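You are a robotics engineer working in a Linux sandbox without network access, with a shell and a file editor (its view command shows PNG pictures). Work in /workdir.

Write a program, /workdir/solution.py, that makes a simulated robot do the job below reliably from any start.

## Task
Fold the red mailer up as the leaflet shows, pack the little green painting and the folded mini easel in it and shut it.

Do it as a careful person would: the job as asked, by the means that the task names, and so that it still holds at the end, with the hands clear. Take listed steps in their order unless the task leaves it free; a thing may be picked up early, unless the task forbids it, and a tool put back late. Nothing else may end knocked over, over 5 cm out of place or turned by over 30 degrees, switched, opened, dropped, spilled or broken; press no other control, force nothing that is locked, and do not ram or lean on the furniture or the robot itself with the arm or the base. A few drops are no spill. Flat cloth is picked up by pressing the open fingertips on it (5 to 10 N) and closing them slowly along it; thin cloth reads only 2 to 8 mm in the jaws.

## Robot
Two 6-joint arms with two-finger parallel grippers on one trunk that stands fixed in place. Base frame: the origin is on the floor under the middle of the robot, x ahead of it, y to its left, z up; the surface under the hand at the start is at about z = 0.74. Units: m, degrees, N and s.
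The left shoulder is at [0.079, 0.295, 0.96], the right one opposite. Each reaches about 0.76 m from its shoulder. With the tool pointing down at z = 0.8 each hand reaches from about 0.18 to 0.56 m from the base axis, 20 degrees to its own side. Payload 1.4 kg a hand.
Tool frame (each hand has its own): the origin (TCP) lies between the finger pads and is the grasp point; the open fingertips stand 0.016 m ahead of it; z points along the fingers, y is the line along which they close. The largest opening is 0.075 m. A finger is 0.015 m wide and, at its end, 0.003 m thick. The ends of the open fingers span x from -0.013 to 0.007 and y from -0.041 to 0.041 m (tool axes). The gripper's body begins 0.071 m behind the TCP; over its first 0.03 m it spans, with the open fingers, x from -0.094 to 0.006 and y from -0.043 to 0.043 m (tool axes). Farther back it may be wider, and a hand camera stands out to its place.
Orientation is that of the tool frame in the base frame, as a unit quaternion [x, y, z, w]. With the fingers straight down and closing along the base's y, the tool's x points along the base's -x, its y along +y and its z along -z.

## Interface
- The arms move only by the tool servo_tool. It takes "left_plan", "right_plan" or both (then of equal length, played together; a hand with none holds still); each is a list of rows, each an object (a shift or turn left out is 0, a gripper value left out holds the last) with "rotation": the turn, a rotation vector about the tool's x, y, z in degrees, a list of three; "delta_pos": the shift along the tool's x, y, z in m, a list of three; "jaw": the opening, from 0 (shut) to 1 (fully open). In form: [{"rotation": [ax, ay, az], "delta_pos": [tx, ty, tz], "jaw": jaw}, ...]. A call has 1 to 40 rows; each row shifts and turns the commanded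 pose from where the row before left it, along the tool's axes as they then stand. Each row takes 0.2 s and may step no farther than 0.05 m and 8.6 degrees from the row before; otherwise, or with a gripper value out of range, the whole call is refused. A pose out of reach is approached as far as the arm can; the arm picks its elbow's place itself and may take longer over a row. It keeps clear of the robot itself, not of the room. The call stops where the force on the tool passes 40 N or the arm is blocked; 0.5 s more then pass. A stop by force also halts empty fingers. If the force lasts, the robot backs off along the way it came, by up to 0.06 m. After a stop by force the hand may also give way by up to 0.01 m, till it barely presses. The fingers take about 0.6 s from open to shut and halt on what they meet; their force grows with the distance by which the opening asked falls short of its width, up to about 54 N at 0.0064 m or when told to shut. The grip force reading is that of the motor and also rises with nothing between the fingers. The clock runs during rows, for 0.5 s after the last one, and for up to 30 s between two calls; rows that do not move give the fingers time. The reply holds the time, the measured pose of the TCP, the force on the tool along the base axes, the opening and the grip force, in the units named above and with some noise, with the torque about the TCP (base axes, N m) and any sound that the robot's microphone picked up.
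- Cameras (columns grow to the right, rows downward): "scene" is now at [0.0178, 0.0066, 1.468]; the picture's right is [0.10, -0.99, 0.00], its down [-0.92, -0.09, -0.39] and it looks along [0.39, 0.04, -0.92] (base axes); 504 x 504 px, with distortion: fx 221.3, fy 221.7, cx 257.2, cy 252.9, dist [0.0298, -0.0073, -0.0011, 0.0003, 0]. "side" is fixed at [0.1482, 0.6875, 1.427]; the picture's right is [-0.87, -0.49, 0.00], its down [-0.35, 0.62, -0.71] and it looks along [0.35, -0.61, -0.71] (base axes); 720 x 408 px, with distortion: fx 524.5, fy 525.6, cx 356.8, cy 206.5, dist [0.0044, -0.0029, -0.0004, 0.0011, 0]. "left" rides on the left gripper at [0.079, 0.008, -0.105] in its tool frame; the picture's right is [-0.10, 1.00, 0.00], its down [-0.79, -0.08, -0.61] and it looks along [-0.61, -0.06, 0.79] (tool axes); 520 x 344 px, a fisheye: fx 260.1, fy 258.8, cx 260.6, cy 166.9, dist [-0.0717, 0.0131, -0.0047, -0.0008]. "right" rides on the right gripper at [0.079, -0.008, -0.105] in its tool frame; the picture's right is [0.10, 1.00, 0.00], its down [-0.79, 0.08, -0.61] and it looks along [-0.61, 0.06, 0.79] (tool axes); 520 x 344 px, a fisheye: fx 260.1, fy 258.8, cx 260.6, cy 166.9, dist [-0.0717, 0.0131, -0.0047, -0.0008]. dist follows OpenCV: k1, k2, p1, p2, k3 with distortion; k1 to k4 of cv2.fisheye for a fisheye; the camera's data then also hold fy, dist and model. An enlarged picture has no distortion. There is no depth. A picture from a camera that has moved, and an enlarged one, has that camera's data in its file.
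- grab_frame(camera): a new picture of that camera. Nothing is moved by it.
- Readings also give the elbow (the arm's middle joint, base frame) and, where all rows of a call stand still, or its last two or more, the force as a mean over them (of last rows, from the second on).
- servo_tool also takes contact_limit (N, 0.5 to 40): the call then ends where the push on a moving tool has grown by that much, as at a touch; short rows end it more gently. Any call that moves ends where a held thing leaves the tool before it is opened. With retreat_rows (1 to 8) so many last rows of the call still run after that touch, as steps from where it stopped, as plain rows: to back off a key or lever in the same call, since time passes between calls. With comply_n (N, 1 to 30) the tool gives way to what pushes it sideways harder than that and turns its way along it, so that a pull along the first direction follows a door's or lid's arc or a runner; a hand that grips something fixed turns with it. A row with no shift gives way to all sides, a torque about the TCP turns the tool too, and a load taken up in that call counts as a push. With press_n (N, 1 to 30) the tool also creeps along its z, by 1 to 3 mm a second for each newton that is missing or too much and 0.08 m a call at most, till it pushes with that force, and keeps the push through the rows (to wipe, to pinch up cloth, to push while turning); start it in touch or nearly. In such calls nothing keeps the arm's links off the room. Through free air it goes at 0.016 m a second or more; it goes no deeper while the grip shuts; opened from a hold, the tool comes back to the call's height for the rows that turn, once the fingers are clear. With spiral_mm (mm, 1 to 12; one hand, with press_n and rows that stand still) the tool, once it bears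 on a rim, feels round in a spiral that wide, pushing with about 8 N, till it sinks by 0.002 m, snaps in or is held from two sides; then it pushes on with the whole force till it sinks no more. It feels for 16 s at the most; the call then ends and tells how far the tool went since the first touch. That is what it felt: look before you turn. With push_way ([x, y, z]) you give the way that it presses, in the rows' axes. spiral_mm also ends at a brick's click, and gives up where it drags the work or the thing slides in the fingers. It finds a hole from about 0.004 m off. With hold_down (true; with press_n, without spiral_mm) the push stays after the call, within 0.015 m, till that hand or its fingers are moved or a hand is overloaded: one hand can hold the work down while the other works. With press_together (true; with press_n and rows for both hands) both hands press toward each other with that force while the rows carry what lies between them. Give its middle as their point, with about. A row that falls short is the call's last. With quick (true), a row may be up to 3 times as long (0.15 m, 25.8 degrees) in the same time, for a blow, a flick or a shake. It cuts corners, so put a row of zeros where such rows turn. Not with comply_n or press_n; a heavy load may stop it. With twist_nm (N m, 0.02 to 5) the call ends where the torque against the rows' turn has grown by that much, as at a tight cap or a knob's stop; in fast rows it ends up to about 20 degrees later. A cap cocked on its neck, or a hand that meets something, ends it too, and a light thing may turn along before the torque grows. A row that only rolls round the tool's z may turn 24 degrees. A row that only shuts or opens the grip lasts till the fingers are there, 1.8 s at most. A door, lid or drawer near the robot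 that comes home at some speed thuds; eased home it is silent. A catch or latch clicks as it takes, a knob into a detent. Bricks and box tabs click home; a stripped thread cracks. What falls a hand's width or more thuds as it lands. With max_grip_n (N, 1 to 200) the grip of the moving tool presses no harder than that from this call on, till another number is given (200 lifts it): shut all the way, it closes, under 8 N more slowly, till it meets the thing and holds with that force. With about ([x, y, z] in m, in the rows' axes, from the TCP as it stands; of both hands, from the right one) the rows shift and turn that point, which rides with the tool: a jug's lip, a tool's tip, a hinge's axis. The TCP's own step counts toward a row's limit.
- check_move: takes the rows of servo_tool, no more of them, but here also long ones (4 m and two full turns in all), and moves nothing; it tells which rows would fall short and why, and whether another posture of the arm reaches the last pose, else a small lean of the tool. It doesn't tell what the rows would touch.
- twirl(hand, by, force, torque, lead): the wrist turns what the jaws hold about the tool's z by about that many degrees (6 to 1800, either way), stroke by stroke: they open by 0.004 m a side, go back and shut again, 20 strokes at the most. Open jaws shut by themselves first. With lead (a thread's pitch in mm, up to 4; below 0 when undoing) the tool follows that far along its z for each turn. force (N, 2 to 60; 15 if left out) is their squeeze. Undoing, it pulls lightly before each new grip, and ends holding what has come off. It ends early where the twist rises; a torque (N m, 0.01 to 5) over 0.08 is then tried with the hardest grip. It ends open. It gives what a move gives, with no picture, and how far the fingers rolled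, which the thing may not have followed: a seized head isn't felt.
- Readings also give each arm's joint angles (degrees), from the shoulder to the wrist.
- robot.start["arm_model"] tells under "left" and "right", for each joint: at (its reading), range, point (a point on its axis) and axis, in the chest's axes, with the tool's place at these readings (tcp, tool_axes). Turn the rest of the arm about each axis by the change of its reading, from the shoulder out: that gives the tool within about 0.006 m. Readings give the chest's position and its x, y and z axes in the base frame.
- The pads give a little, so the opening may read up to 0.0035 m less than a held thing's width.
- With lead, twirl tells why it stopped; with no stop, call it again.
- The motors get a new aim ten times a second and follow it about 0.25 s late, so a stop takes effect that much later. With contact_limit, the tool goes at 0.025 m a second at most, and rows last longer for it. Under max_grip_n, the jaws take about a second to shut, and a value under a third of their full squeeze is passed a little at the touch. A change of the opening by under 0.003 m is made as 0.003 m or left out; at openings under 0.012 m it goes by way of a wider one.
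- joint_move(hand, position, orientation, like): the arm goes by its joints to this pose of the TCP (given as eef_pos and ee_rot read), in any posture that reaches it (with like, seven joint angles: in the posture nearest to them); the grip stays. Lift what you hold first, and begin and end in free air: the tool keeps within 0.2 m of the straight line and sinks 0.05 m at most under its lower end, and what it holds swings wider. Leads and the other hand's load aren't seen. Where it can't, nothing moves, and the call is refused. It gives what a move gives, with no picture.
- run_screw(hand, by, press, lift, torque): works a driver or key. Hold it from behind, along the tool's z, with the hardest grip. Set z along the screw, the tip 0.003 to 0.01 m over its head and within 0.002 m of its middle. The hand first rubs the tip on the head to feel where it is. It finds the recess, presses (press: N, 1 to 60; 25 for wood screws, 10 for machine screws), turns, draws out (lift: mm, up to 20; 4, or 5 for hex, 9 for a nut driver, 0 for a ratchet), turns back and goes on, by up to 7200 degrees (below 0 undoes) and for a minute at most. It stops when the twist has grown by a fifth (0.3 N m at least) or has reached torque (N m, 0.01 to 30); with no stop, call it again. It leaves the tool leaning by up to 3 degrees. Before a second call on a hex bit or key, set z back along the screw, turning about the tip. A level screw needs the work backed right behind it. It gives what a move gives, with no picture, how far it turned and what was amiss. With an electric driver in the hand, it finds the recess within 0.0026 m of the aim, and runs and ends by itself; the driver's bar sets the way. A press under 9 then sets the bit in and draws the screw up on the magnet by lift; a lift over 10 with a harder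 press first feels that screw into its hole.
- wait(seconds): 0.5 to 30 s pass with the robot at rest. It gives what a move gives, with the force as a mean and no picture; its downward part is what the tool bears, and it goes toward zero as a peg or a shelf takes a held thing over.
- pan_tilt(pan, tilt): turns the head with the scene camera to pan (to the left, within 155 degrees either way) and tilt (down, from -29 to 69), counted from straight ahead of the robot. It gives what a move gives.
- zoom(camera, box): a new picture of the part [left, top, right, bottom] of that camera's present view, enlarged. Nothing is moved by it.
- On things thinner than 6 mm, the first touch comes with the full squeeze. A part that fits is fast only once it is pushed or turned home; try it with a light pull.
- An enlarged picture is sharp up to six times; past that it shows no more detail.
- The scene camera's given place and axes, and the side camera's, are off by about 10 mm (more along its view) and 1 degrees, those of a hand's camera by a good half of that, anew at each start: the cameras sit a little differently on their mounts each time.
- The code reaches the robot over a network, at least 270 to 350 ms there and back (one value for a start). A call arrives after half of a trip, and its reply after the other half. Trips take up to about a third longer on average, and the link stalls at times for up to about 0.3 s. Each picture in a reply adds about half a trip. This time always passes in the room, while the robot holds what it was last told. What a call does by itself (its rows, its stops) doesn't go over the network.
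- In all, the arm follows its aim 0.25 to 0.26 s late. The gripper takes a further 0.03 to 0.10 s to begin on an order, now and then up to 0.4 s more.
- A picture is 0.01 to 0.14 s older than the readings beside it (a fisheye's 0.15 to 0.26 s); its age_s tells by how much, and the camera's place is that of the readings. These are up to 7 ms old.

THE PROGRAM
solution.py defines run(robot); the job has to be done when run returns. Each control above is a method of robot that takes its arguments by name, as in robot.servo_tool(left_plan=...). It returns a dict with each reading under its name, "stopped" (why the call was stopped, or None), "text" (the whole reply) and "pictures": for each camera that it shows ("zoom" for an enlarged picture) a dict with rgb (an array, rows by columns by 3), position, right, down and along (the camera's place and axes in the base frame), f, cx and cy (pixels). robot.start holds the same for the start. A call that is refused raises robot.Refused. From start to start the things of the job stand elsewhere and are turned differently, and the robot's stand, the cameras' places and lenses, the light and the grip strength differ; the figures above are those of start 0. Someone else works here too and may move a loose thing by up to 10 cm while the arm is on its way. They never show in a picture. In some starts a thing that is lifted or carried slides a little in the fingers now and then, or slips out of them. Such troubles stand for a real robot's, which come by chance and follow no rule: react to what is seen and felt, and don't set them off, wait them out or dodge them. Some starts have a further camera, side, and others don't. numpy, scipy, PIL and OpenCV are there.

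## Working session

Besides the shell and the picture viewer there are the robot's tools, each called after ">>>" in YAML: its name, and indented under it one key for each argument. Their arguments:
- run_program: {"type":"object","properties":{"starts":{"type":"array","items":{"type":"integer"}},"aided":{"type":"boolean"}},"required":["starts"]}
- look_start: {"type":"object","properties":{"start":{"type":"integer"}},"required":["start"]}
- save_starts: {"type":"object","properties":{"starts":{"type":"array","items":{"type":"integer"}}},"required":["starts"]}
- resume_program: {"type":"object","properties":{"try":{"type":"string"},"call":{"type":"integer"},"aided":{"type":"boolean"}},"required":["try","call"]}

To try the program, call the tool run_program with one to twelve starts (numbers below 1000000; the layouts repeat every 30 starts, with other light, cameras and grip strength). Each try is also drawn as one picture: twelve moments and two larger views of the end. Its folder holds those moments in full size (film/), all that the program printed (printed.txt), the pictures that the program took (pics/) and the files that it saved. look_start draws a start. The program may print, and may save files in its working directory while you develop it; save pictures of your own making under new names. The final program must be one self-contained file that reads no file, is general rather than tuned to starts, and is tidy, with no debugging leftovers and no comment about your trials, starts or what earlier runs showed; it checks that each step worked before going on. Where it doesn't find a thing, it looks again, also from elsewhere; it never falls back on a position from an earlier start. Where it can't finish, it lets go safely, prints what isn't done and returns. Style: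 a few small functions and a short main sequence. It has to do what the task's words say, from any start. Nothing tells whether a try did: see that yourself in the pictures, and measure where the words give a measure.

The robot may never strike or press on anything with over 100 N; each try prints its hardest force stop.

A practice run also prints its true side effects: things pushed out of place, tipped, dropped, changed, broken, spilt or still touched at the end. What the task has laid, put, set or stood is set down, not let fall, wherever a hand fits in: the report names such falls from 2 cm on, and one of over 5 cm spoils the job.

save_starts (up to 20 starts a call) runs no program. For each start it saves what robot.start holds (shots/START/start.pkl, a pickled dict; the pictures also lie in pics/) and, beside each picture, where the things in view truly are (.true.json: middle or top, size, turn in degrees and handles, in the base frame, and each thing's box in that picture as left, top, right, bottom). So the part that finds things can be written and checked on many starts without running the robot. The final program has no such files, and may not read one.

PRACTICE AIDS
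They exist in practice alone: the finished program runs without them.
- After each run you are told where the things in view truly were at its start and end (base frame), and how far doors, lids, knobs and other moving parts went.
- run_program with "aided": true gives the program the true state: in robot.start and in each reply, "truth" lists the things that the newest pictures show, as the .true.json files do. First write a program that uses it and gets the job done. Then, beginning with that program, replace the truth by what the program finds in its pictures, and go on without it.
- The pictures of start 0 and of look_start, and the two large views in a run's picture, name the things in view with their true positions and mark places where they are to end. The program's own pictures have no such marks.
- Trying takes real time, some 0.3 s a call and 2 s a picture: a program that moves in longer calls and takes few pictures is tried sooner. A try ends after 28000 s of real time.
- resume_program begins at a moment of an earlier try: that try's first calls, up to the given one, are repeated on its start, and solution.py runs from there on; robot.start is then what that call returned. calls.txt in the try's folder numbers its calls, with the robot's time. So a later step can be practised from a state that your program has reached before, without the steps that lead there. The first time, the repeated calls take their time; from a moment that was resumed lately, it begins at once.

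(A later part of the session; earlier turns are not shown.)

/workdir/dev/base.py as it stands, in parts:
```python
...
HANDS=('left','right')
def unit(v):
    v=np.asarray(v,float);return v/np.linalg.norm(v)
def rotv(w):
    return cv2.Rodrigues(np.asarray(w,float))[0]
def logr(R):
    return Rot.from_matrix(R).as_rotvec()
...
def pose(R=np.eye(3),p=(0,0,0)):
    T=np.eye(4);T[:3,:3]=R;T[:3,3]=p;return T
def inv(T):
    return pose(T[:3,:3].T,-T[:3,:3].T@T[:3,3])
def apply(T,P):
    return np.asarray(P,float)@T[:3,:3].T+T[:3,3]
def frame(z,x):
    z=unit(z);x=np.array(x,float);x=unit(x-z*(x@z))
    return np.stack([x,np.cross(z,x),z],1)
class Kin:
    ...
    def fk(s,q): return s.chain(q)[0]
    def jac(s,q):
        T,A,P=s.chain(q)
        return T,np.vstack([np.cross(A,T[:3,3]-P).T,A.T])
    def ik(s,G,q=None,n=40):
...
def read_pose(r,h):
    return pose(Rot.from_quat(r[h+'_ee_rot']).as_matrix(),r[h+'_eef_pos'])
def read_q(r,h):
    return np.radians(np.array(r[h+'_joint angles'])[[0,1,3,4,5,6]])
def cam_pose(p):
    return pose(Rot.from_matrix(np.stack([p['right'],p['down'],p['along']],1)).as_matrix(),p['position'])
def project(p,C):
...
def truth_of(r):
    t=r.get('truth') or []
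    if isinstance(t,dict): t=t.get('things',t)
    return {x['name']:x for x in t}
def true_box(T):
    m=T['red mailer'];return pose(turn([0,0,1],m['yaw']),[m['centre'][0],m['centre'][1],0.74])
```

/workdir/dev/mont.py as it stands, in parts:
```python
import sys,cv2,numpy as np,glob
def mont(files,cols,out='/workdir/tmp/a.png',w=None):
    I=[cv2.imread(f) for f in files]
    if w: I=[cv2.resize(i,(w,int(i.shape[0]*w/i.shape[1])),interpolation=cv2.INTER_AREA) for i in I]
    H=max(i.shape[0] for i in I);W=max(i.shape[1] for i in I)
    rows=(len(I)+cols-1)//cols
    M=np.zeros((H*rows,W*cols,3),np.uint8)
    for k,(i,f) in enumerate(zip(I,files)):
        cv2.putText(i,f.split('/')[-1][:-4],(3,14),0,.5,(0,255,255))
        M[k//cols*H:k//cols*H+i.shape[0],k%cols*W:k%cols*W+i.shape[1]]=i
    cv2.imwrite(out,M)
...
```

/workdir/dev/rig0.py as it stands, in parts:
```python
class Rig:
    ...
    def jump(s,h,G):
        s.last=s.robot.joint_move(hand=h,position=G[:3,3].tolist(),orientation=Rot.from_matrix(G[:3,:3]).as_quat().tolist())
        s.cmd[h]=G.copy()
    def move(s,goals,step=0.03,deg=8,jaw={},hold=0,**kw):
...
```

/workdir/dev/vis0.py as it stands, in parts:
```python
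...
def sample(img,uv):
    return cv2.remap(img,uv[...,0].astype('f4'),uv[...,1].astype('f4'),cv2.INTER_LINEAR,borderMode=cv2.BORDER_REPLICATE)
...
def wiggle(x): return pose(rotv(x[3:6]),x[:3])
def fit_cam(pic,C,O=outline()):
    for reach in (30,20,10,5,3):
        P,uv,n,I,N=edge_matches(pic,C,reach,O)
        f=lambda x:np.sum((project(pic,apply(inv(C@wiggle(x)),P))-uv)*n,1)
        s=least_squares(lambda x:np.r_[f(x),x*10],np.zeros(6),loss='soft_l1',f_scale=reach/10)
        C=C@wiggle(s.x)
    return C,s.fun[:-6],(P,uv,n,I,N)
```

>>> run_program:
  starts: [29]
  aided: true

```text
start 29: the program ran to its end; ended at 10 s after 12 calls; force stops 0; side effects: none; picture: runs/006_start29/film.png
truly, at the start (base frame, m): red mailer middle [0.443, -0.004, 0.741], turned -86.0 degrees; little green painting middle [0.659, -0.191, 0.748], turned 83.0 degrees; red mailer inside top [0.447, -0.003, 0.743], turned -86.0 degrees; folded mini easel middle [0.664, -0.301, 0.749], turned -21.0 degrees; red mailer right inner wall middle [0.455, -0.186, 0.741], turned to 0.0 degrees (shut 90.0, open 0.0); red mailer right front ear middle [0.366, -0.119, 0.741], turned to -0.0 degrees (shut 90.0, open 0.0); red mailer right wall top middle [0.453, -0.154, 0.741], turned to 0.0 degrees (shut 90.0, open 0.0); red mailer right outer wall middle [0.451, -0.121, 0.741], turned to -0.0 degrees (shut 90.0, open 0.0); red mailer left front ear middle [0.351, 0.1, 0.741], turned to -0.0 degrees (shut 90.0, open 0.0); red mailer front wall middle [0.358, -0.009, 0.741], turned to 0.0 degrees (shut 90.0, open 0.0); red mailer right back ear middle [0.535, -0.107, 0.741], turned to 0.0 degrees (shut 90.0, open 0.0); red mailer left outer wall middle [0.435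, 0.114, 0.741], turned to -0.0 degrees (shut 90.0, open 0.0); red mailer left wall top middle [0.433, 0.147, 0.741], turned to 0.0 degrees (shut 90.0, open 0.0); red mailer left inner wall middle [0.431, 0.179, 0.741], turned to 0.0 degrees (shut 90.0, open 0.0); red mailer back wall middle [0.529, 0.002, 0.741], turned to -0.0 degrees (shut 90.0, open 0.0); red mailer right lid wing middle [0.621, -0.091, 0.741], turned to 0.0 degrees (shut 90.0, open 0.0)
truly, at the end (base frame, m): red mailer middle [0.443, -0.004, 0.741], turned -86.0 degrees; little green painting middle [0.659, -0.191, 0.748], turned 83.0 degrees; red mailer inside top [0.447, -0.003, 0.743], turned -86.0 degrees; folded mini easel middle [0.664, -0.301, 0.749], turned -21.0 degrees; catch beaker middle [0.435, 0.365, 0.775], turned -90.0 degrees; drain hopper middle [0.435, 0.59, 0.765], turned -90.0 degrees; thumb nut middle [0.531, 0.365, 0.757], turned -90.0 degrees; thumb nut middle [0.583, 0.365, 0.757], turned -90.0 degrees; red mailer left inner wall middle [0.431, 0.179, 0.741], turned to 0.0 degrees (shut 90.0, open 0.0); red mailer right inner wall middle [0.455, -0.186, 0.741], turned to 0.0 degrees (shut 90.0, open 0.0); spacer tube middle [0.629, 0.365, 0.787], turned -90.0 degrees; peg board middle [0.605, 0.365, 0.753], turned -90.0 degrees; red mailer left wall top middle [0.433, 0.147, 0.741], turned to 0.0 degrees (shut 90.0, open 0.0); red mailer right front ear middle [0.366, -0.119, 0.741], turned to -0.0 degrees (shut 90.0, open 0.0); red mailer right wall top middle [0.453, -0.154, 0.741], turned to 0.0 degrees (shut 90.0, open 0.0); red mailer left front ear middle [0.351, 0.1, 0.741], turned to -0.0 degrees (shut 90.0, open 0.0)
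truly, parts that move: red mailer right inner wall turns from 90 (shut) to 0 (open) degrees: 0 at the start, 0 to 0 on the way, 0 at the end; red mailer right front ear turns from 90 (shut) to 0 (open) degrees: -0 at the start, -0 to -0 on the way, -0 at the end; red mailer right wall top turns from 90 (shut) to 0 (open) degrees: 0 at the start, 0 to 0 on the way, 0 at the end; red mailer right outer wall turns from 90 (shut) to 0 (open) degrees: -0 at the start, -0 to -0 on the way, -0 at the end; red mailer left front ear turns from 90 (shut) to 0 (open) degrees: -0 at the start, -0 to -0 on the way, -0 at the end; red mailer front wall turns from 90 (shut) to 0 (open) degrees: 0 at the start, 0 to 0 on the way, 0 at the end; red mailer right back ear turns from 90 (shut) to 0 (open) degrees: 0 at the start, 0 to 0 on the way, 0 at the end; red mailer left outer wall turns from 90 (shut) to 0 (open) degrees: -0 at the start, -0 to -0 on the way, -0 at the end
[ 0.7091  0.     -0.7051] [0.4405 0.7809 0.443 ] [ 0.7051 -0.      0.7091]
ref it found no way there; nothing moved
ref it found no way there; nothing moved
ref it found no way there; nothing moved
ref it found no way there; nothing moved
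ref it found no way there; nothing moved
ref it found no way there; nothing moved
```

```bash
cd /workdir; cat > dev/e2.py <<'E'
def run(robot):
    g=Rig(robot)
    park={h:pose(frame([0,0,-1],[-1,-0.6*s,0]),[0.28,0.45*s,1.0]) for h,s in zip(HANDS,(1,-1))}
    for h in HANDS: g.jump(h,park[h])
    robot.pan_tilt(pan=-10,tilt=60)
    sc=robot.grab_frame(camera='scene')['pictures']['scene'];D=[];K=g.kin['right']
    for kind in range(3):
        best=(-9,None)
        for P in ([0.4,0.1,1.0],[0.5,0,1.0],[0.35,0.2,1.0]):
          al=unit(P-sc['position']);a=unit(np.cross(al,[0,0,-1]));b=np.cross(al,a)
          for t in np.radians(np.arange(0,360,15)):
            z=a*np.cos(t)+b*np.sin(t)
            G=pose(frame(z,(-al,np.cross(al,z),-np.cross(al,z))[kind]),P);q,e=K.ik(G)
            m=np.min(np.abs(q[:,None]-K.lim))-100*e
            if m>best[0]:best=(m,G)
        print(kind,best[0])
        try: g.jump('right',best[1])
        except robot.Refused as e:
            print('ref',e);continue
        for jaw in (1,0):
            robot.servo_tool(right_plan=[{'jaw':jaw}])
            r=robot.wait(seconds=1)
            c=project(sc,apply(inv(cam_pose(sc))@g.cmd['right'],[[-.03,0,-.05]]))[0]
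            p=robot.zoom(camera='scene',box=[c[0]-42,c[1]-42,c[0]+42,c[1]+42])['pictures']['zoom']
            D.append((r,p))
            if jaw==0:
                c=project(sc,apply(inv(cam_pose(sc))@g.cmd['right'],[[-.03,0,-.14]]))[0]
                p=robot.zoom(camera='scene',box=[c[0]-90,c[1]-90,c[0]+90,c[1]+90])['pictures']['zoom']
                D.append((r,p))
    pickle.dump(D,open('data.pkl','wb'))
E
cat dev/base.py dev/rig0.py dev/e2.py > solution.py
```

```text
(no output)
```

>>> run_program:
  starts: [29]
  aided: true

```text
start 29: the program ran to its end; ended at 17 s after 14 calls; force stops 0; side effects: none; picture: runs/007_start29/film.png
truly, at the start (base frame, m): red mailer middle [0.443, -0.004, 0.741], turned -86.0 degrees; little green painting middle [0.659, -0.191, 0.748], turned 83.0 degrees; red mailer inside top [0.447, -0.003, 0.743], turned -86.0 degrees; folded mini easel middle [0.664, -0.301, 0.749], turned -21.0 degrees; red mailer right inner wall middle [0.455, -0.186, 0.741], turned to 0.0 degrees (shut 90.0, open 0.0); red mailer right front ear middle [0.366, -0.119, 0.741], turned to -0.0 degrees (shut 90.0, open 0.0); red mailer right wall top middle [0.453, -0.154, 0.741], turned to 0.0 degrees (shut 90.0, open 0.0); red mailer right outer wall middle [0.451, -0.121, 0.741], turned to -0.0 degrees (shut 90.0, open 0.0); red mailer left front ear middle [0.351, 0.1, 0.741], turned to -0.0 degrees (shut 90.0, open 0.0); red mailer front wall middle [0.358, -0.009, 0.741], turned to 0.0 degrees (shut 90.0, open 0.0); red mailer right back ear middle [0.535, -0.107, 0.741], turned to 0.0 degrees (shut 90.0, open 0.0); red mailer left outer wall middle [0.435, 0.114, 0.741], turned to -0.0 degrees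 (shut 90.0, open 0.0); red mailer left wall top middle [0.433, 0.147, 0.741], turned to 0.0 degrees (shut 90.0, open 0.0); red mailer left inner wall middle [0.431, 0.179, 0.741], turned to 0.0 degrees (shut 90.0, open 0.0); red mailer back wall middle [0.529, 0.002, 0.741], turned to -0.0 degrees (shut 90.0, open 0.0); red mailer right lid wing middle [0.621, -0.091, 0.741], turned to 0.0 degrees (shut 90.0, open 0.0)
truly, at the end (base frame, m): red mailer middle [0.443, -0.004, 0.741], turned -86.0 degrees; little green painting middle [0.659, -0.191, 0.748], turned 83.0 degrees; red mailer inside top [0.447, -0.003, 0.743], turned -86.0 degrees; folded mini easel middle [0.664, -0.301, 0.749], turned -21.0 degrees; red mailer back wall middle [0.529, 0.002, 0.741], turned to -0.0 degrees (shut 90.0, open 0.0); red mailer right back ear middle [0.535, -0.107, 0.741], turned to 0.0 degrees (shut 90.0, open 0.0); red mailer lid middle [0.613, 0.008, 0.741], turned to -0.0 degrees (shut 90.0, open 0.0); red mailer left back ear middle [0.52, 0.112, 0.741], turned to 0.0 degrees (shut 90.0, open 0.0); red mailer right outer wall middle [0.451, -0.121, 0.741], turned to -0.0 degrees (shut 90.0, open 0.0); catch beaker middle [0.435, 0.365, 0.775], turned -90.0 degrees; red mailer left outer wall middle [0.435, 0.114, 0.741], turned to -0.0 degrees (shut 90.0, open 0.0); red mailer right lid wing middle [0.621, -0.091, 0.741], turned to 0.0 degrees (shut 90.0, open 0.0); red mailer front wall middle [0.358, -0.009, 0.741], turned to 0.0 degrees (shut 90.0, open 0.0); red mailer left lid wing middle [0.608, 0.106, 0.741], turned to 0.0 degrees (shut 90.0, open 0.0); red mailer right wall top middle [0.453, -0.154, 0.741], turned to 0.0 degrees (shut 90.0, open 0.0); red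 mailer left wall top middle [0.433, 0.147, 0.741], turned to 0.0 degrees (shut 90.0, open 0.0)
truly, parts that move: red mailer right inner wall turns from 90 (shut) to 0 (open) degrees: 0 at the start, 0 to 0 on the way, 0 at the end; red mailer right front ear turns from 90 (shut) to 0 (open) degrees: -0 at the start, -0 to -0 on the way, -0 at the end; red mailer right wall top turns from 90 (shut) to 0 (open) degrees: 0 at the start, 0 to 0 on the way, 0 at the end; red mailer right outer wall turns from 90 (shut) to 0 (open) degrees: -0 at the start, -0 to -0 on the way, -0 at the end; red mailer left front ear turns from 90 (shut) to 0 (open) degrees: -0 at the start, -0 to -0 on the way, -0 at the end; red mailer front wall turns from 90 (shut) to 0 (open) degrees: 0 at the start, 0 to 0 on the way, 0 at the end; red mailer right back ear turns from 90 (shut) to 0 (open) degrees: 0 at the start, 0 to 0 on the way, 0 at the end; red mailer left outer wall turns from 90 (shut) to 0 (open) degrees: -0 at the start, -0 to -0 on the way, -0 at the end
0 0.15656753301504836
1 -5.169977035284543
ref it found no way there; nothing moved
2 0.30995836319607356
ref it found no way there; nothing moved
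```

```bash
cd /workdir; cat > an3.py <<'E'
exec(open('dev/base.py').read())
D=pickle.load(open('runs/007_start29/data.pkl','rb'));O=[]
for k,(r,p) in enumerate(D[:6]):
    T=read_pose(r,'right');S=3 if k%3<2 else 1.5
    zs=np.arange(600)/S*-1+40;w=(np.arange(600)-300)/S-(25 if k>=3 else 0)
    Z,W=np.meshgrid(zs,w)
    P=np.stack([0*Z,W,Z] if k<3 else [W,0*Z,Z],-1).reshape(-1,3)/1000
    uv=project(p,apply(inv(cam_pose(p))@T,P)).reshape(600,600,2).astype('f4')
    o=cv2.remap(p['rgb'][...,::-1],uv[...,0],uv[...,1],cv2.INTER_CUBIC)
    st=20 if S==3 else 40
    for z in range(40,-400,-st):
        x=int((40-z)*S);cv2.line(o,(x,0),(x,8),(0,255,255));cv2.putText(o,str(z),(x-10,22),0,.4,(0,255,255))
        for v in range(-240,240,st):
            cv2.circle(o,(x,int((v-w[0])*S)),1,(0,255,255))
    for v in range(-240,240,st):
        y=int((v-w[0])*S);cv2.line(o,(0,y),(8,y),(0,255,255));cv2.putText(o,str(v),(10,y+4),0,.4,(0,255,255))
    O.append(o)
cv2.imwrite('tmp/a.png',np.vstack([np.hstack(O[:3]),np.hstack(O[3:6])]))
E
python3 an3.py
```

```text
Traceback (most recent call last):
  File "/workdir/an3.py", line 18, in <module>
    cv2.imwrite('tmp/a.png',np.vstack([np.hstack(O[:3]),np.hstack(O[3:6])]))
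                                                        ~~~~~~~~~^^^^^^^^
ValueError: need at least one array to concatenate
```

View /workdir/tmp/a.png

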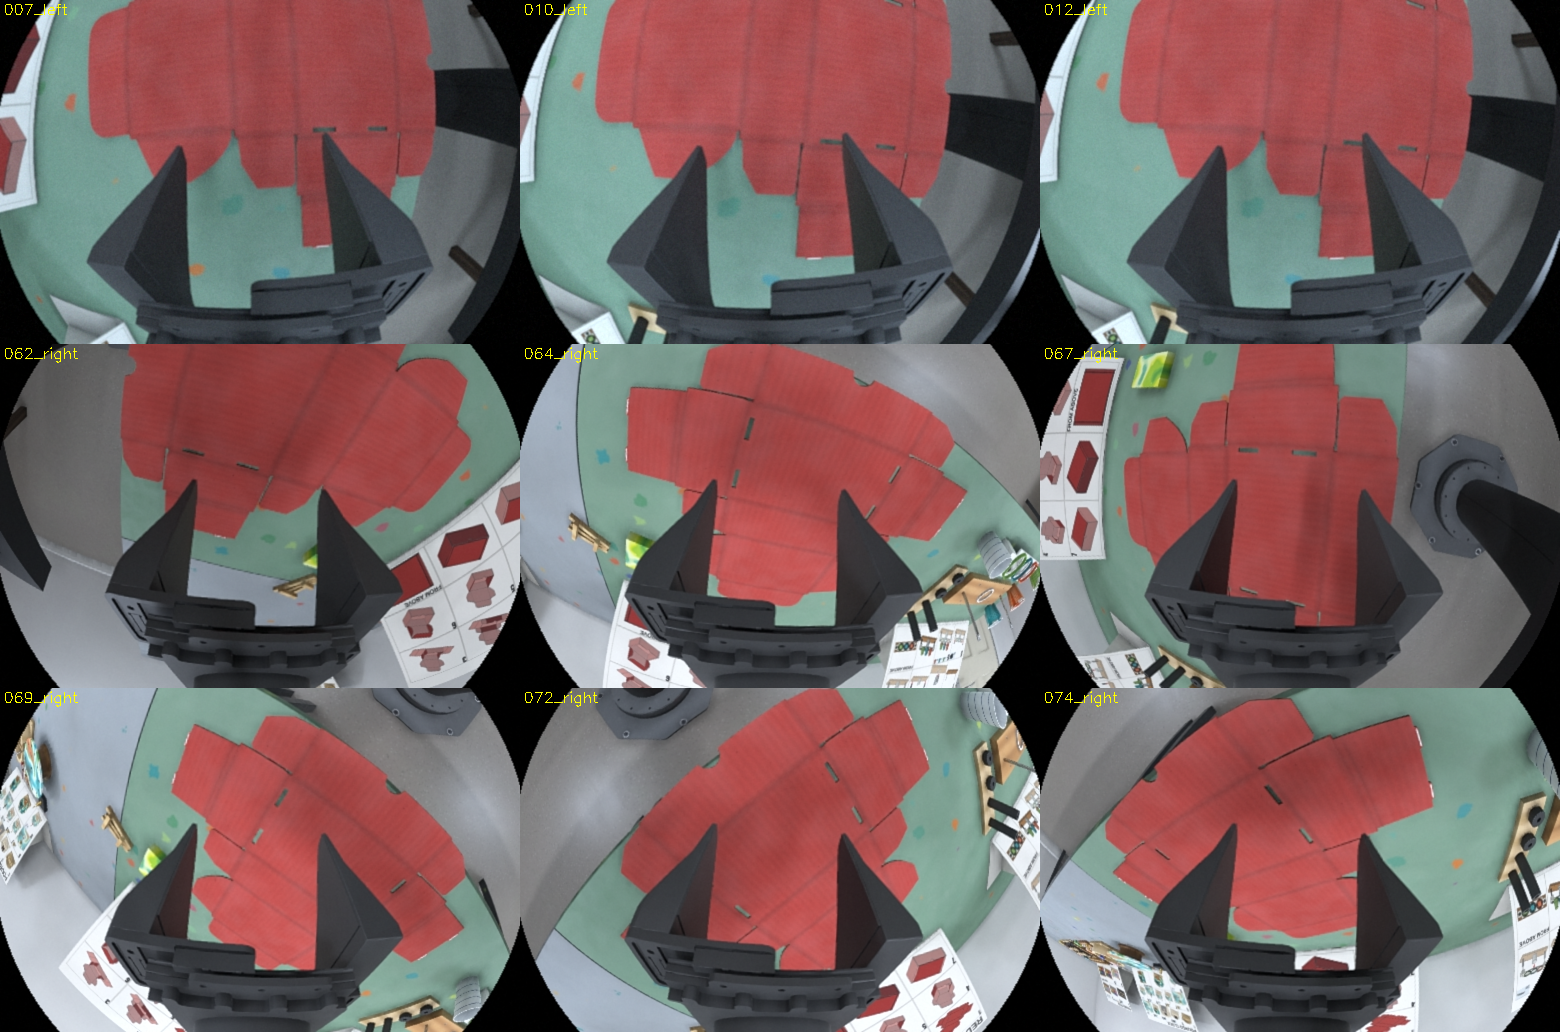

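```bash
cd /workdir; sed -i "s|;O=\[\]|;O=[]\nimport json\np=json.load(open('runs/004_start14/pics/029_zoom.json'));p['rgb']=cv2.imread('runs/004_start14/pics/029_zoom.png')[...,::-1]\nD.append((dict(right_eef_pos=[0.3313, -0.0196, 1.0193],right_ee_rot=[-0.211, 0.676, 0.673, 0.214]),p))|; s|np.hstack(O\[:3\]),np.hstack(O\[3:6\])|np.hstack(O[:2]),np.hstack(O[2:4])|" an3.py; python3 an3.py
```

```text
(no output)
```

View /workdir/tmp/a.png

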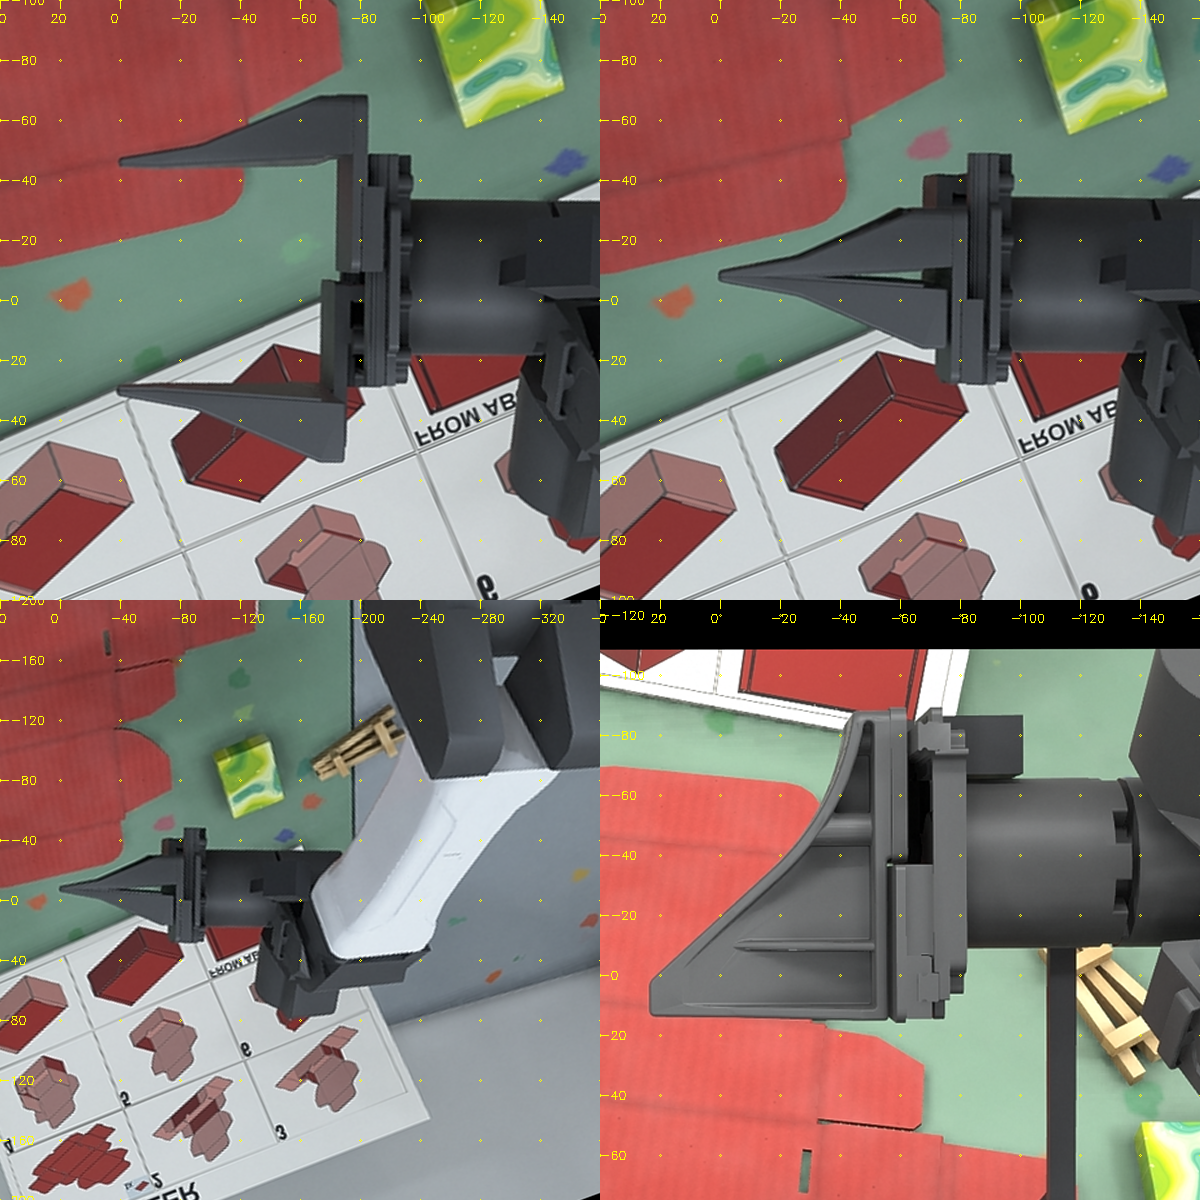

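```bash
cd /workdir; cat > dev/cal0.py <<'E'
TIPS=np.array([[.0052,-.0385,.0155],[.0052,.0385,.0155]])
def find_tips(pics,X):
    """Pixel of each open fingertip: the end of the region that is dark in every picture."""
    p=pics[0];S=np.stack([q['rgb'].max(2) for q in pics]).astype('f4')
    m=np.median(S,0);out=[]
    for t in TIPS:
        uv=project(p,apply(inv(X),[t,t+[-.004,0,-.02]]));d=unit(uv[0]-uv[1])
        g=np.mgrid[-40:40:.25,-40:40:.25][::-1].transpose(1,2,0)+uv[0]
        w=sample(m,g);lo,hi=np.percentile(w,2),np.percentile(w,60)
        n,lab,st,_=cv2.connectedComponentsWithStats((w<(lo+hi)/2).astype('u1'))
        P=g[lab==1+st[1:,4].argmax()];s=P@d
        out.append(P[s>s.max()-1.5].mean(0))
    return np.array(out)
E
cat > an4.py <<'E'
for f in ('base','vis0','cal0'): exec(open(f'dev/{f}.py').read())
import sys
d=pickle.load(open('runs/005_start29/fit.pkl','rb'));h='right'
X=inv(read_pose(d['start'],h))@cam_pose(d['start']['pictures'][h])
P=[e['pic'] for e in d['D'] if e['h']==h]
print(X)
print(find_tips(P,X));print(project(P[0],apply(inv(X),TIPS)))
X2=X@wiggle(np.r_[np.array([0.22,-0.81,-11.81])/1000,np.radians([-.7,.49,.43])]);print(project(P[0],apply(inv(X2),TIPS)))
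for s in range(8):
    d=pickle.load(open(f'shots/{s}/start.pkl','rb'));X=inv(read_pose(d,h))@cam_pose(d['pictures'][h]);p=d['pictures'][h]
    a=find_tips([p],X);b=project(p,apply(inv(X),TIPS));print((a-b).ravel().round(1),p['f'],np.linalg.norm(a[0]-a[1])/np.linalg.norm(b[0]-b[1]),X[:3,3])
E
python3 an4.py
```

```text
[[ 0.0983 -0.787  -0.6091  0.0782]
 [ 0.9952  0.0774  0.0607 -0.0078]
 [-0.0006 -0.6121  0.7908 -0.1049]
 [ 0.      0.      0.      1.    ]]
[[194.0797 136.0801]
 [323.1391 146.143 ]]
[[191.8735 133.2167]
 [329.2859 144.6647]]
[[194.1424 134.4656]
 [321.6578 144.0427]]
[10.1 -4.6 15.2 -3.4] 260.1 1.0370802335530962 [ 0.079  -0.0085 -0.1047]
[-3.   7.1  6.   6.7] 260.1 1.0649421084178194 [ 0.0784 -0.0082 -0.1048]
[-9.9 -1.4  0.2  0.1] 260.1 1.074029507633221 [ 0.0798 -0.0076 -0.1049]
[-0.6  9.4 -2.6  9.8] 260.1 0.9853255936355007 [ 0.0792 -0.0084 -0.105 ]
[-3.8 -7.2 -8.2 -6.9] 260.1 0.9681747829528115 [ 0.0799 -0.0069 -0.1047]
[  8.4 -12.5   3.2 -11.9] 260.1 0.9630016103013926 [ 0.08   -0.0076 -0.105 ]
[-4.9 -0.3 -1.2 -0.3] 260.1 1.0268039842853687 [ 0.0787 -0.0076 -0.1048]
[-28.7 -39.4  -7.7   8. ] 260.1 1.2260632608524118 [ 0.0787 -0.0076 -0.1049]
```

```bash
cd /workdir; cat > an5.py <<'E'
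for f in ('base',): exec(open(f'dev/{f}.py').read())
d=pickle.load(open('runs/005_start29/fit.pkl','rb'));h='right'
kin=Kin(d['start']['arm_model'][h]);E=[e for e in d['D'] if e['h']==h];L=[];V=[];F=[]
np.set_printoptions(precision=2)
for a,b in zip(E[:-1],E[1:]):
    q,_=kin.ik(read_pose(b['r'],h),read_q(b['r'],h));qc,_=kin.ik(b['G'],q)
    A,G=a['G'],b['G'];P=pose(G[:3,:3]@rotv(.1*logr(G[:3,:3].T@A[:3,:3])),G[:3,3]*.9+A[:3,3]*.1)
    qp,_=kin.ik(P,qc);L.append(np.degrees(qc-q));V.append(np.degrees(qc-qp))
    F.append(kin.jac(q)[1].T@np.r_[b['r'][h+'_force'],b['r'][h+'_moment']])
L=np.array(L);V=np.array(V);F=np.array(F)
for j in range(6):
    m=np.abs(V[:,j])>.3;s=np.sign(V[m,j]);print(j,'pos',L[m,j][s>0].mean().round(2),L[m,j][s>0].std().round(2),'neg',L[m,j][s<0].mean().round(2),L[m,j][s<0].std().round(2),'k',np.polyfit(np.radians(L[:,j]),F[:,j],1),np.corrcoef(L[:,j],F[:,j])[0,1].round(2))
E
python3 an5.py
```

```text
0 pos 0.02 0.08 neg -0.01 0.04 k [-31.53  -0.02] -0.13
1 pos 0.36 0.26 neg -0.18 0.15 k [18.81 -0.05] 0.31
2 pos -0.09 0.32 neg -0.15 0.45 k [-44.15  -0.29] -0.38
3 pos 0.55 0.35 neg -0.47 0.36 k [27.23 -0.16] 0.47
4 pos 0.57 0.15 neg -0.61 0.13 k [-5.38  0.02] -0.48
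5 pos 0.77 0.18 neg -0.97 0.15 k [-0.25 -0.01] -0.05
```

```bash
cd /workdir; cat >> dev/cal0.py <<'E'
def calibrate(kin,X,shots,B):
    """shots: (q, pic, C in box frame)"""
    tips=find_tips([s[1] for s in shots],X)
    def res(x):
        M=X@wiggle(x[:6]);o=[]
        for q,pic,C in shots:
            T=inv(B)@wiggle(np.r_[x[12:15],0,0,0])@kin.fk(q+x[6:12]);S=C@inv(M)
            o+=[(S[:3,3]-T[:3,3])*1000,np.degrees(logr(S[:3,:3]@T[:3,:3].T))*4]
        o.append((project(shots[0][1],apply(inv(M),TIPS))-tips).ravel())
        return np.concatenate(o+[x*np.r_[150,150,80,[60]*3,[25]*6,[200]*3]])
    s=least_squares(res,np.zeros(15))
    print('cal',s.x[:3]*1000,np.degrees(s.x[3:12]).round(1),s.x[12:]*1000,'rms',s.fun[:-19].std().round(2),'tips',s.fun[-19:-15].round(1))
    return X@wiggle(s.x[:6]),s.x[6:12],s.x[12:]
E
cat > dev/rig1.py <<'E'
SIGN={'left':-1,'right':1}
def tool(at,z,x,point=(0,0,16)):
    R=frame(z,x);return pose(R,(np.asarray(at,float)-R@np.asarray(point,float))/1000)
def lerp(a,b,t):
    return pose(a[:3,:3]@rotv(t*logr(a[:3,:3].T@b[:3,:3])),a[:3,3]*(1-t)+b[:3,3]*t)
def cs(a): return np.cos(np.radians(a)),np.sin(np.radians(a))
class Rig1(Rig):
    def __init__(s,robot):
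        s.robot=robot;s.last=robot.start
        if robot.start['t']>0:
            s.__dict__.update(pickle.load(open(s.key(),'rb')))
            s.kin={h:Kin(s.model[h]) for h in HANDS};s.resumed=True
        else:
            Rig.__init__(s,robot);s.model=robot.start['arm_model'];s.resumed=False
            s.X={h:inv(read_pose(s.last,h))@cam_pose(s.last['pictures'][h]) for h in HANDS}
            s.M=dict(s.X);s.dq={h:np.zeros(6) for h in HANDS};s.db={h:np.zeros(3) for h in HANDS}
            s.B=true_box(truth_of(robot.start));s.sc=robot.start['pictures']['scene']
    def key(s): return '/workdir/tmp/st_%s_%s.pkl'%(s.last['t'],s.last['right_eef_pos'][0])
    def save(s,tag=''):
        s.last=s.robot.wait(seconds=0.5)
        pickle.dump({k:v for k,v in s.__dict__.items() if k not in('robot','kin')},open(s.key(),'wb'));print('SAVED',tag,s.last['t'])
    def to_cmd(s,h,G):
        q,e=s.kin[h].ik(pose(p=-s.db[h])@s.B@G)
        if e>1e-3: print('IK',h,round(e,3),np.degrees(q).round(),G[:3,3]*1000)
        return s.kin[h].fk(q-s.dq[h])
    def to_box(s,h,T):
        q,_=s.kin[h].ik(T,read_q(s.last,h))
        return inv(s.B)@pose(p=s.db[h])@s.kin[h].fk(q+s.dq[h])
    def at(s,h): return s.to_box(h,read_pose(s.last,h))
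    def tip(s,h,pt=(0,0,16)): return (apply(s.at(h),np.array(pt)/1000)*1000).round(1)
    def go(s,h,G,jaw=None,**kw):
        G=G if isinstance(G,list) else [G]
        return s.move({h:[s.to_cmd(h,x) for x in G]},jaw={} if jaw is None else {h:jaw},**kw)
    def go2(s,goals,**kw):
        return s.move({h:[s.to_cmd(h,x) for x in (G if isinstance(G,list) else [G])] for h,G in goals.items()},**kw)
    def jaw(s,h,v,**kw):
        s.last=s.robot.servo_tool(**{h+'_plan':[{'jaw':v}]},**kw);return s.last[h+'_finger_gap']
    def park(s,*hs):
        s.move({h:pose(frame([0,0,-1],[-1,0,0]),[0.3,-0.33*SIGN[h],0.97]) for h in hs},step=.045)
    def calib(s):
        s.park(*HANDS)
        for h in HANDS:
            k=SIGN[h];shots=[]
            for at,z,x in (([60,40,130],[0,-.2,-1],[0,-1,0]),([-20,100,110],[-.5,0,-1],[0,-1,0]),([-20,20,120],[.2,0,-1],[1,-.3,0]),([60,60,110],[-.5,-.3,-1],[-1,-1,0]),([0,-30,120],[-.3,.3,-1],[1,.6,0]),([0,100,110],[0,-.1,-1],[.5,-1,0])):
                m=np.array([k,1,1]);s.go(h,tool(at*m,z*m,x*m),step=.045,hold=2)
                pic=s.robot.grab_frame(camera=h)['pictures'][h]
                q,_=s.kin[h].ik(cam_pose(pic)@inv(s.X[h]),read_q(s.last,h))
                C,res,_=fit_cam(pic,inv(s.B)@cam_pose(pic))
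                if len(res)>80 and np.median(np.abs(res))<.4: shots.append((q,pic,C))
                else: print('bad shot',len(res))
            s.M[h],s.dq[h],s.db[h]=calibrate(s.kin[h],s.X[h],shots,s.B)
            s.park(h)
    def look(s,tag='',cam='side',at=(0,40,30),r=0.2,update=False):
        p=s.sc if cam=='scene' else s.side
        C=apply(inv(cam_pose(p))@s.B,[np.array(at)/1000]);c=project(p,C)[0];w=r*p['f']/C[0,2];hh=w*(1 if cam=='scene' else .57)
        R=s.robot.zoom(camera=cam,box=[c[0]-w,c[1]-hh,c[0]+w,c[1]+hh]);return s.show(tag,R,update)
    def show(s,tag,R=None,update=False):
        T=truth_of(R or s.last);o={''.join(w[0] for w in n.split()[2:]):t['now'] for n,t in sorted(T.items()) if 'now' in t}
        b=''
        if 'red mailer' in T:
            D=inv(s.B)@true_box(T);b='box %.0f %.0f yaw %.0f tilt %s'%(*D[:2,3]*1000,np.degrees(logr(D[:3,:3])[2]),T['red mailer']['tilt'])
            if update: s.B=true_box(T)
        print(tag,b,' '.join('%s=%.0f'%kv for kv in o.items() if abs(kv[1])>0.5));return o
E
cat > dev/e3.py <<'E'
def run(robot):
    g=Rig1(robot);g.side=robot.start['pictures']['side']
    g.calib();g.save('cal')
    L=lambda z:tool([20,0,z],[.3,0,-1],[0,-1,0])
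    g.go('left',L(30),jaw=0)
    for z in (6,3,1,-1,-3,-5):
        g.go('left',L(z),step=.01,hold=2);print('L',z,g.tip('left'),g.last['left_force'])
    g.save('hold')
    c,s=cs(45)
    R=lambda u,z:tool([u,0,z],[-c,0,-s],[0,-1,0],(0,-38,16))
    g.go('right',[R(235,60),R(235,10)],jaw=1)
    for z in (3,1,-1,-3):
        g.go('right',R(235,z),step=.01,hold=2);print('R',z,g.tip('right',(0,-38,16)),g.last['right_force'])
    g.look('a','scene',(180,0,0),.12)
    for u in (218,210,202,194,186):
        g.go('right',R(u,-3),step=.004,hold=2);g.show(f"{u} {g.tip('right',(0,-38,16))} {g.last['right_force']}")
    robot.grab_frame(camera='right')
    for u,z in ((186,3),(186,10),(180,30),(170,50),(150,70),(120,90)):
        g.go('right',R(u,z),step=.006,hold=2);g.show(f"{u} {g.tip('right',(0,-38,16))} {g.last['right_force']}")
    g.look('b','scene',(180,0,0),.15)
    g.go('right',R(240,90));g.show('rel')
    g.last=robot.wait(seconds=10);g.show('rel')
E
cat > mk <<'E'
#!/bin/sh
cd /workdir; cat dev/base.py dev/vis0.py dev/cal0.py dev/rig0.py dev/rig1.py "$@" > solution.py
E
chmod +x mk; ./mk dev/e3.py
```

```text
(no output)
```

>>> run_program:
  starts: [29]
  aided: true

```text
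start 29: the program ran to its end; ended at 109 s after 57 calls; force stops 0; side effects: none; picture: runs/008_start29/film.png
truly, at the start (base frame, m): red mailer middle [0.443, -0.004, 0.741], turned -86.0 degrees; little green painting middle [0.659, -0.191, 0.748], turned 83.0 degrees; red mailer inside top [0.447, -0.003, 0.743], turned -86.0 degrees; folded mini easel middle [0.664, -0.301, 0.749], turned -21.0 degrees; red mailer right inner wall middle [0.455, -0.186, 0.741], turned to 0.0 degrees (shut 90.0, open 0.0); red mailer right front ear middle [0.366, -0.119, 0.741], turned to -0.0 degrees (shut 90.0, open 0.0); red mailer right wall top middle [0.453, -0.154, 0.741], turned to 0.0 degrees (shut 90.0, open 0.0); red mailer right outer wall middle [0.451, -0.121, 0.741], turned to -0.0 degrees (shut 90.0, open 0.0); red mailer left front ear middle [0.351, 0.1, 0.741], turned to -0.0 degrees (shut 90.0, open 0.0); red mailer front wall middle [0.358, -0.009, 0.741], turned to 0.0 degrees (shut 90.0, open 0.0); red mailer right back ear middle [0.535, -0.107, 0.741], turned to 0.0 degrees (shut 90.0, open 0.0); red mailer left outer wall middle [0.435, 0.114, 0.741], turned to -0.0 degrees (shut 90.0, open 0.0); red mailer left wall top middle [0.433, 0.147, 0.741], turned to 0.0 degrees (shut 90.0, open 0.0); red mailer left inner wall middle [0.431, 0.179, 0.741], turned to 0.0 degrees (shut 90.0, open 0.0); red mailer back wall middle [0.529, 0.002, 0.741], turned to -0.0 degrees (shut 90.0, open 0.0); red mailer right lid wing middle [0.621, -0.091, 0.741], turned to 0.0 degrees (shut 90.0, open 0.0)
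truly, at the end (base frame, m): red mailer middle [0.443, -0.004, 0.741], turned -86.0 degrees; little green painting middle [0.659, -0.191, 0.748], turned 83.0 degrees; red mailer inside top [0.447, -0.003, 0.743], turned -86.0 degrees; folded mini easel middle [0.664, -0.301, 0.749], turned -21.0 degrees; red mailer right back ear middle [0.535, -0.107, 0.741], turned to 0.0 degrees (shut 90.0, open 0.0); red mailer right lid wing middle [0.621, -0.091, 0.741], turned to 0.0 degrees (shut 90.0, open 0.0); red mailer right outer wall middle [0.451, -0.121, 0.741], turned to -0.0 degrees (shut 90.0, open 0.0); red mailer back wall middle [0.529, 0.002, 0.741], turned to -0.0 degrees (shut 90.0, open 0.0); red mailer right wall top middle [0.453, -0.154, 0.741], turned to 0.0 degrees (shut 90.0, open 0.0); red mailer lid middle [0.613, 0.008, 0.741], turned to -0.0 degrees (shut 90.0, open 0.0); red mailer right inner wall middle [0.455, -0.186, 0.741], turned to 0.0 degrees (shut 90.0, open 0.0); red mailer tuck flap middle [0.694, 0.013, 0.741], turned to -0.0 degrees (shut 90.0, open 0.0); red mailer right front ear middle [0.366, -0.119, 0.741], turned to -0.0 degrees (shut 90.0, open 0.0); red mailer front wall middle [0.358, -0.009, 0.741], turned to 0.0 degrees (shut 90.0, open 0.0); red mailer left lid wing middle [0.608, 0.106, 0.741], turned to 0.0 degrees (shut 90.0, open 0.0); red mailer left back ear middle [0.52, 0.112, 0.741], turned to 0.0 degrees (shut 90.0, open 0.0)
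truly, parts that move: red mailer right inner wall turns from 90 (shut) to 0 (open) degrees: 0 at the start, 0 to 0 on the way, 0 at the end; red mailer right front ear turns from 90 (shut) to 0 (open) degrees: -0 at the start, -0 to -0 on the way, -0 at the end; red mailer right wall top turns from 90 (shut) to 0 (open) degrees: 0 at the start, 0 to 0 on the way, 0 at the end; red mailer right outer wall turns from 90 (shut) to 0 (open) degrees: -0 at the start, -0 to -0 on the way, -0 at the end; red mailer left front ear turns from 90 (shut) to 0 (open) degrees: -0 at the start, -0 to -0 on the way, -0 at the end; red mailer front wall turns from 90 (shut) to 0 (open) degrees: 0 at the start, 0 to 0 on the way, 0 at the end; red mailer right back ear turns from 90 (shut) to 0 (open) degrees: 0 at the start, 0 to 0 on the way, 0 at the end; red mailer left outer wall turns from 90 (shut) to 0 (open) degrees: -0 at the start, -0 to -0 on the way, -0 at the end
IK left 0.075 [25. 66. 28. 79. 84. 29.] [-60.      43.1379 145.6893]
IK left 0.033 [24. 70. 28. 68. 67. 31.] [ 12.8446 100.     124.3108]
IK left 0.051 [ 43.  64.  36.  77.  98. -26.] [ 23.1379  20.     135.6893]
IK left 0.041 [14. 70. 31. 83. 61. 60.] [-66.9109  64.1466 123.8219]
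IK left 0.081 [30. 69. 28. 77. 87.  7.] [  0.     101.5921 125.9206]
cal [ 4.5909 -0.5096  6.3479] [-0.2  0.3  0.3 -1.4  2.2 -2.6  4.2 -0.9  2.7] [-0.3049 -1.4905  0.5858] rms 1.7 tips [ 1.9  1.7 -0.6  1.7]
IK right 0.074 [26. 66. 28. 79. 86. 21.] [ 60.      43.1379 145.6893]
IK right 0.049 [25. 70. 28. 71. 65. 23.] [-12.8446 100.     124.3108]
IK right 0.052 [ 44.  80.   2.  88.  99. -33.] [-23.1379  20.     135.6893]
IK right 0.054 [15. 72. 28. 79. 62. 51.] [ 66.9109  64.1466 123.8219]
IK right 0.085 [31. 70. 28. 77. 87.  1.] [  0.     101.5921 125.9206]
cal [  1.3877  -2.6743 -10.788 ] [-0.9  0.5 -1.2 -2.4  2.9 -3.1  4.3 -2.1 -2. ] [-5.1807  5.2949  3.1399] rms 2.02 tips [-1.3 -1.2 -2.1  1.9]
SAVED cal 53.1
L 6 [109.6 103.1  22.9] [-4.0, 2.9, 0.6]
L 3 [110.5 103.4  20.1] [-3.6, 3.3, 0.1]
L 1 [111.7 104.1  18.9] [0.6, 0.8, 0.5]
L -1 [112.6 104.3  17.1] [0.0, 0.8, 0.3]
L -3 [112.7 104.   14.7] [-4.5, 1.9, 0.7]
L -5 [113.1 102.7  12.7] [-5.1, 3.6, 0.4]
SAVED hold 67.4
R 3 [ 111.  -308.   136.7] [-0.8, 0.4, 0.6]
R 1 [ 111.  -308.   136.7] [-1.0, 0.4, -0.2]
R -1 [ 111.  -308.   136.7] [-0.7, 2.0, 0.1]
R -3 [ 111.  -308.   136.7] [-1.2, 0.8, 0.6]
a box 0 0 yaw 0 tilt 0 
218 [ 111.  -308.   136.7] [-0.5, 0.8, 1.4] box 0 0 yaw 0 tilt 0 
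210 [ 110.9 -308.   136.7] [-0.3, 0.6, -0.5] box 0 0 yaw 0 tilt 0 
202 [ 110.9 -308.   136.7] [-0.5, -0.3, 0.1] box 0 0 yaw 0 tilt 0 
194 [ 110.9 -308.   136.7] [-1.2, -0.6, 1.1] box 0 0 yaw 0 tilt 0 
186 [ 110.9 -308.   136.8] [-0.6, 0.0, -0.1] box 0 0 yaw 0 tilt 0 
186 [ 111.5 -302.8  140.8] [-1.2, 0.5, 0.2] box 0 0 yaw 0 tilt 0 
186 [ 112.8 -299.3  146.2] [-2.0, 0.9, -1.5] box 0 0 yaw 0 tilt 0 
180 [ 113.  -286.1  163. ] [-1.2, 1.0, -1.3] box 0 0 yaw 0 tilt 0 
170 [ 110.1 -270.4  176.8] [-0.9, 1.2, -1.4] box 0 0 yaw 0 tilt 0 
150 [  98.6 -248.3  191.2] [-0.9, -0.7, 0.0] box 0 0 yaw 0 tilt 0 
120 [  81.8 -220.9  201.2] [-1.1, -1.3, -0.8] box 0 0 yaw 0 tilt 0 
b box 0 0 yaw 0 tilt 0 
rel box 0 0 yaw 0 tilt 0 
rel box 0 0 yaw 0 tilt 0
```

```bash
cd /workdir; cat > dev/mock.py <<'E'
import sys,pickle,json,glob,numpy as np
src=open('/workdir/solution.py').read();ns={};exec(src,ns)
class Mock:
    class Refused(Exception):pass
    def __init__(s,n):
        s.start=pickle.load(open(f'/workdir/shots/{n}/start.pkl','rb'))
        s.start['truth']=json.load(open(f'/workdir/shots/{n}/pics/000_scene.true.json'))['things']
    def __getattr__(s,k): return lambda **kw:s.start
ns['fit_cam']=lambda p,C:(C,np.zeros(100),0);ns['calibrate']=lambda k,X,s,B:(X,np.zeros(6),np.zeros(3))
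ns['print']=lambda *a:print(*a) if str(a[0]).startswith('IK') else None
ns['run'](Mock(int(sys.argv[1])))
E
python3 - <<'E'
s=open('dev/rig1.py').read()
a=s.index('            for at,z,x in');b=s.index('\n',a)
s=s[:a]+"            for at,z,x in (([70,0,120],[0,0,-1],[0,-1,0]),([0,80,110],[-.5,.3,-1],[0,-1,0]),([20,0,120],[0,.1,-1],[1,-.3,0]),([60,40,110],[-.5,0,-1],[-1,-1,0]),([0,-30,120],[-.3,.3,-1],[1,.6,0]),([40,70,110],[0,.2,-1],[.5,-1,0])):"+s[b:]
open('dev/rig1.py','w').write(s)
E
./mk dev/e3.py; python3 dev/mock.py 14
```

```text
(no output)
```

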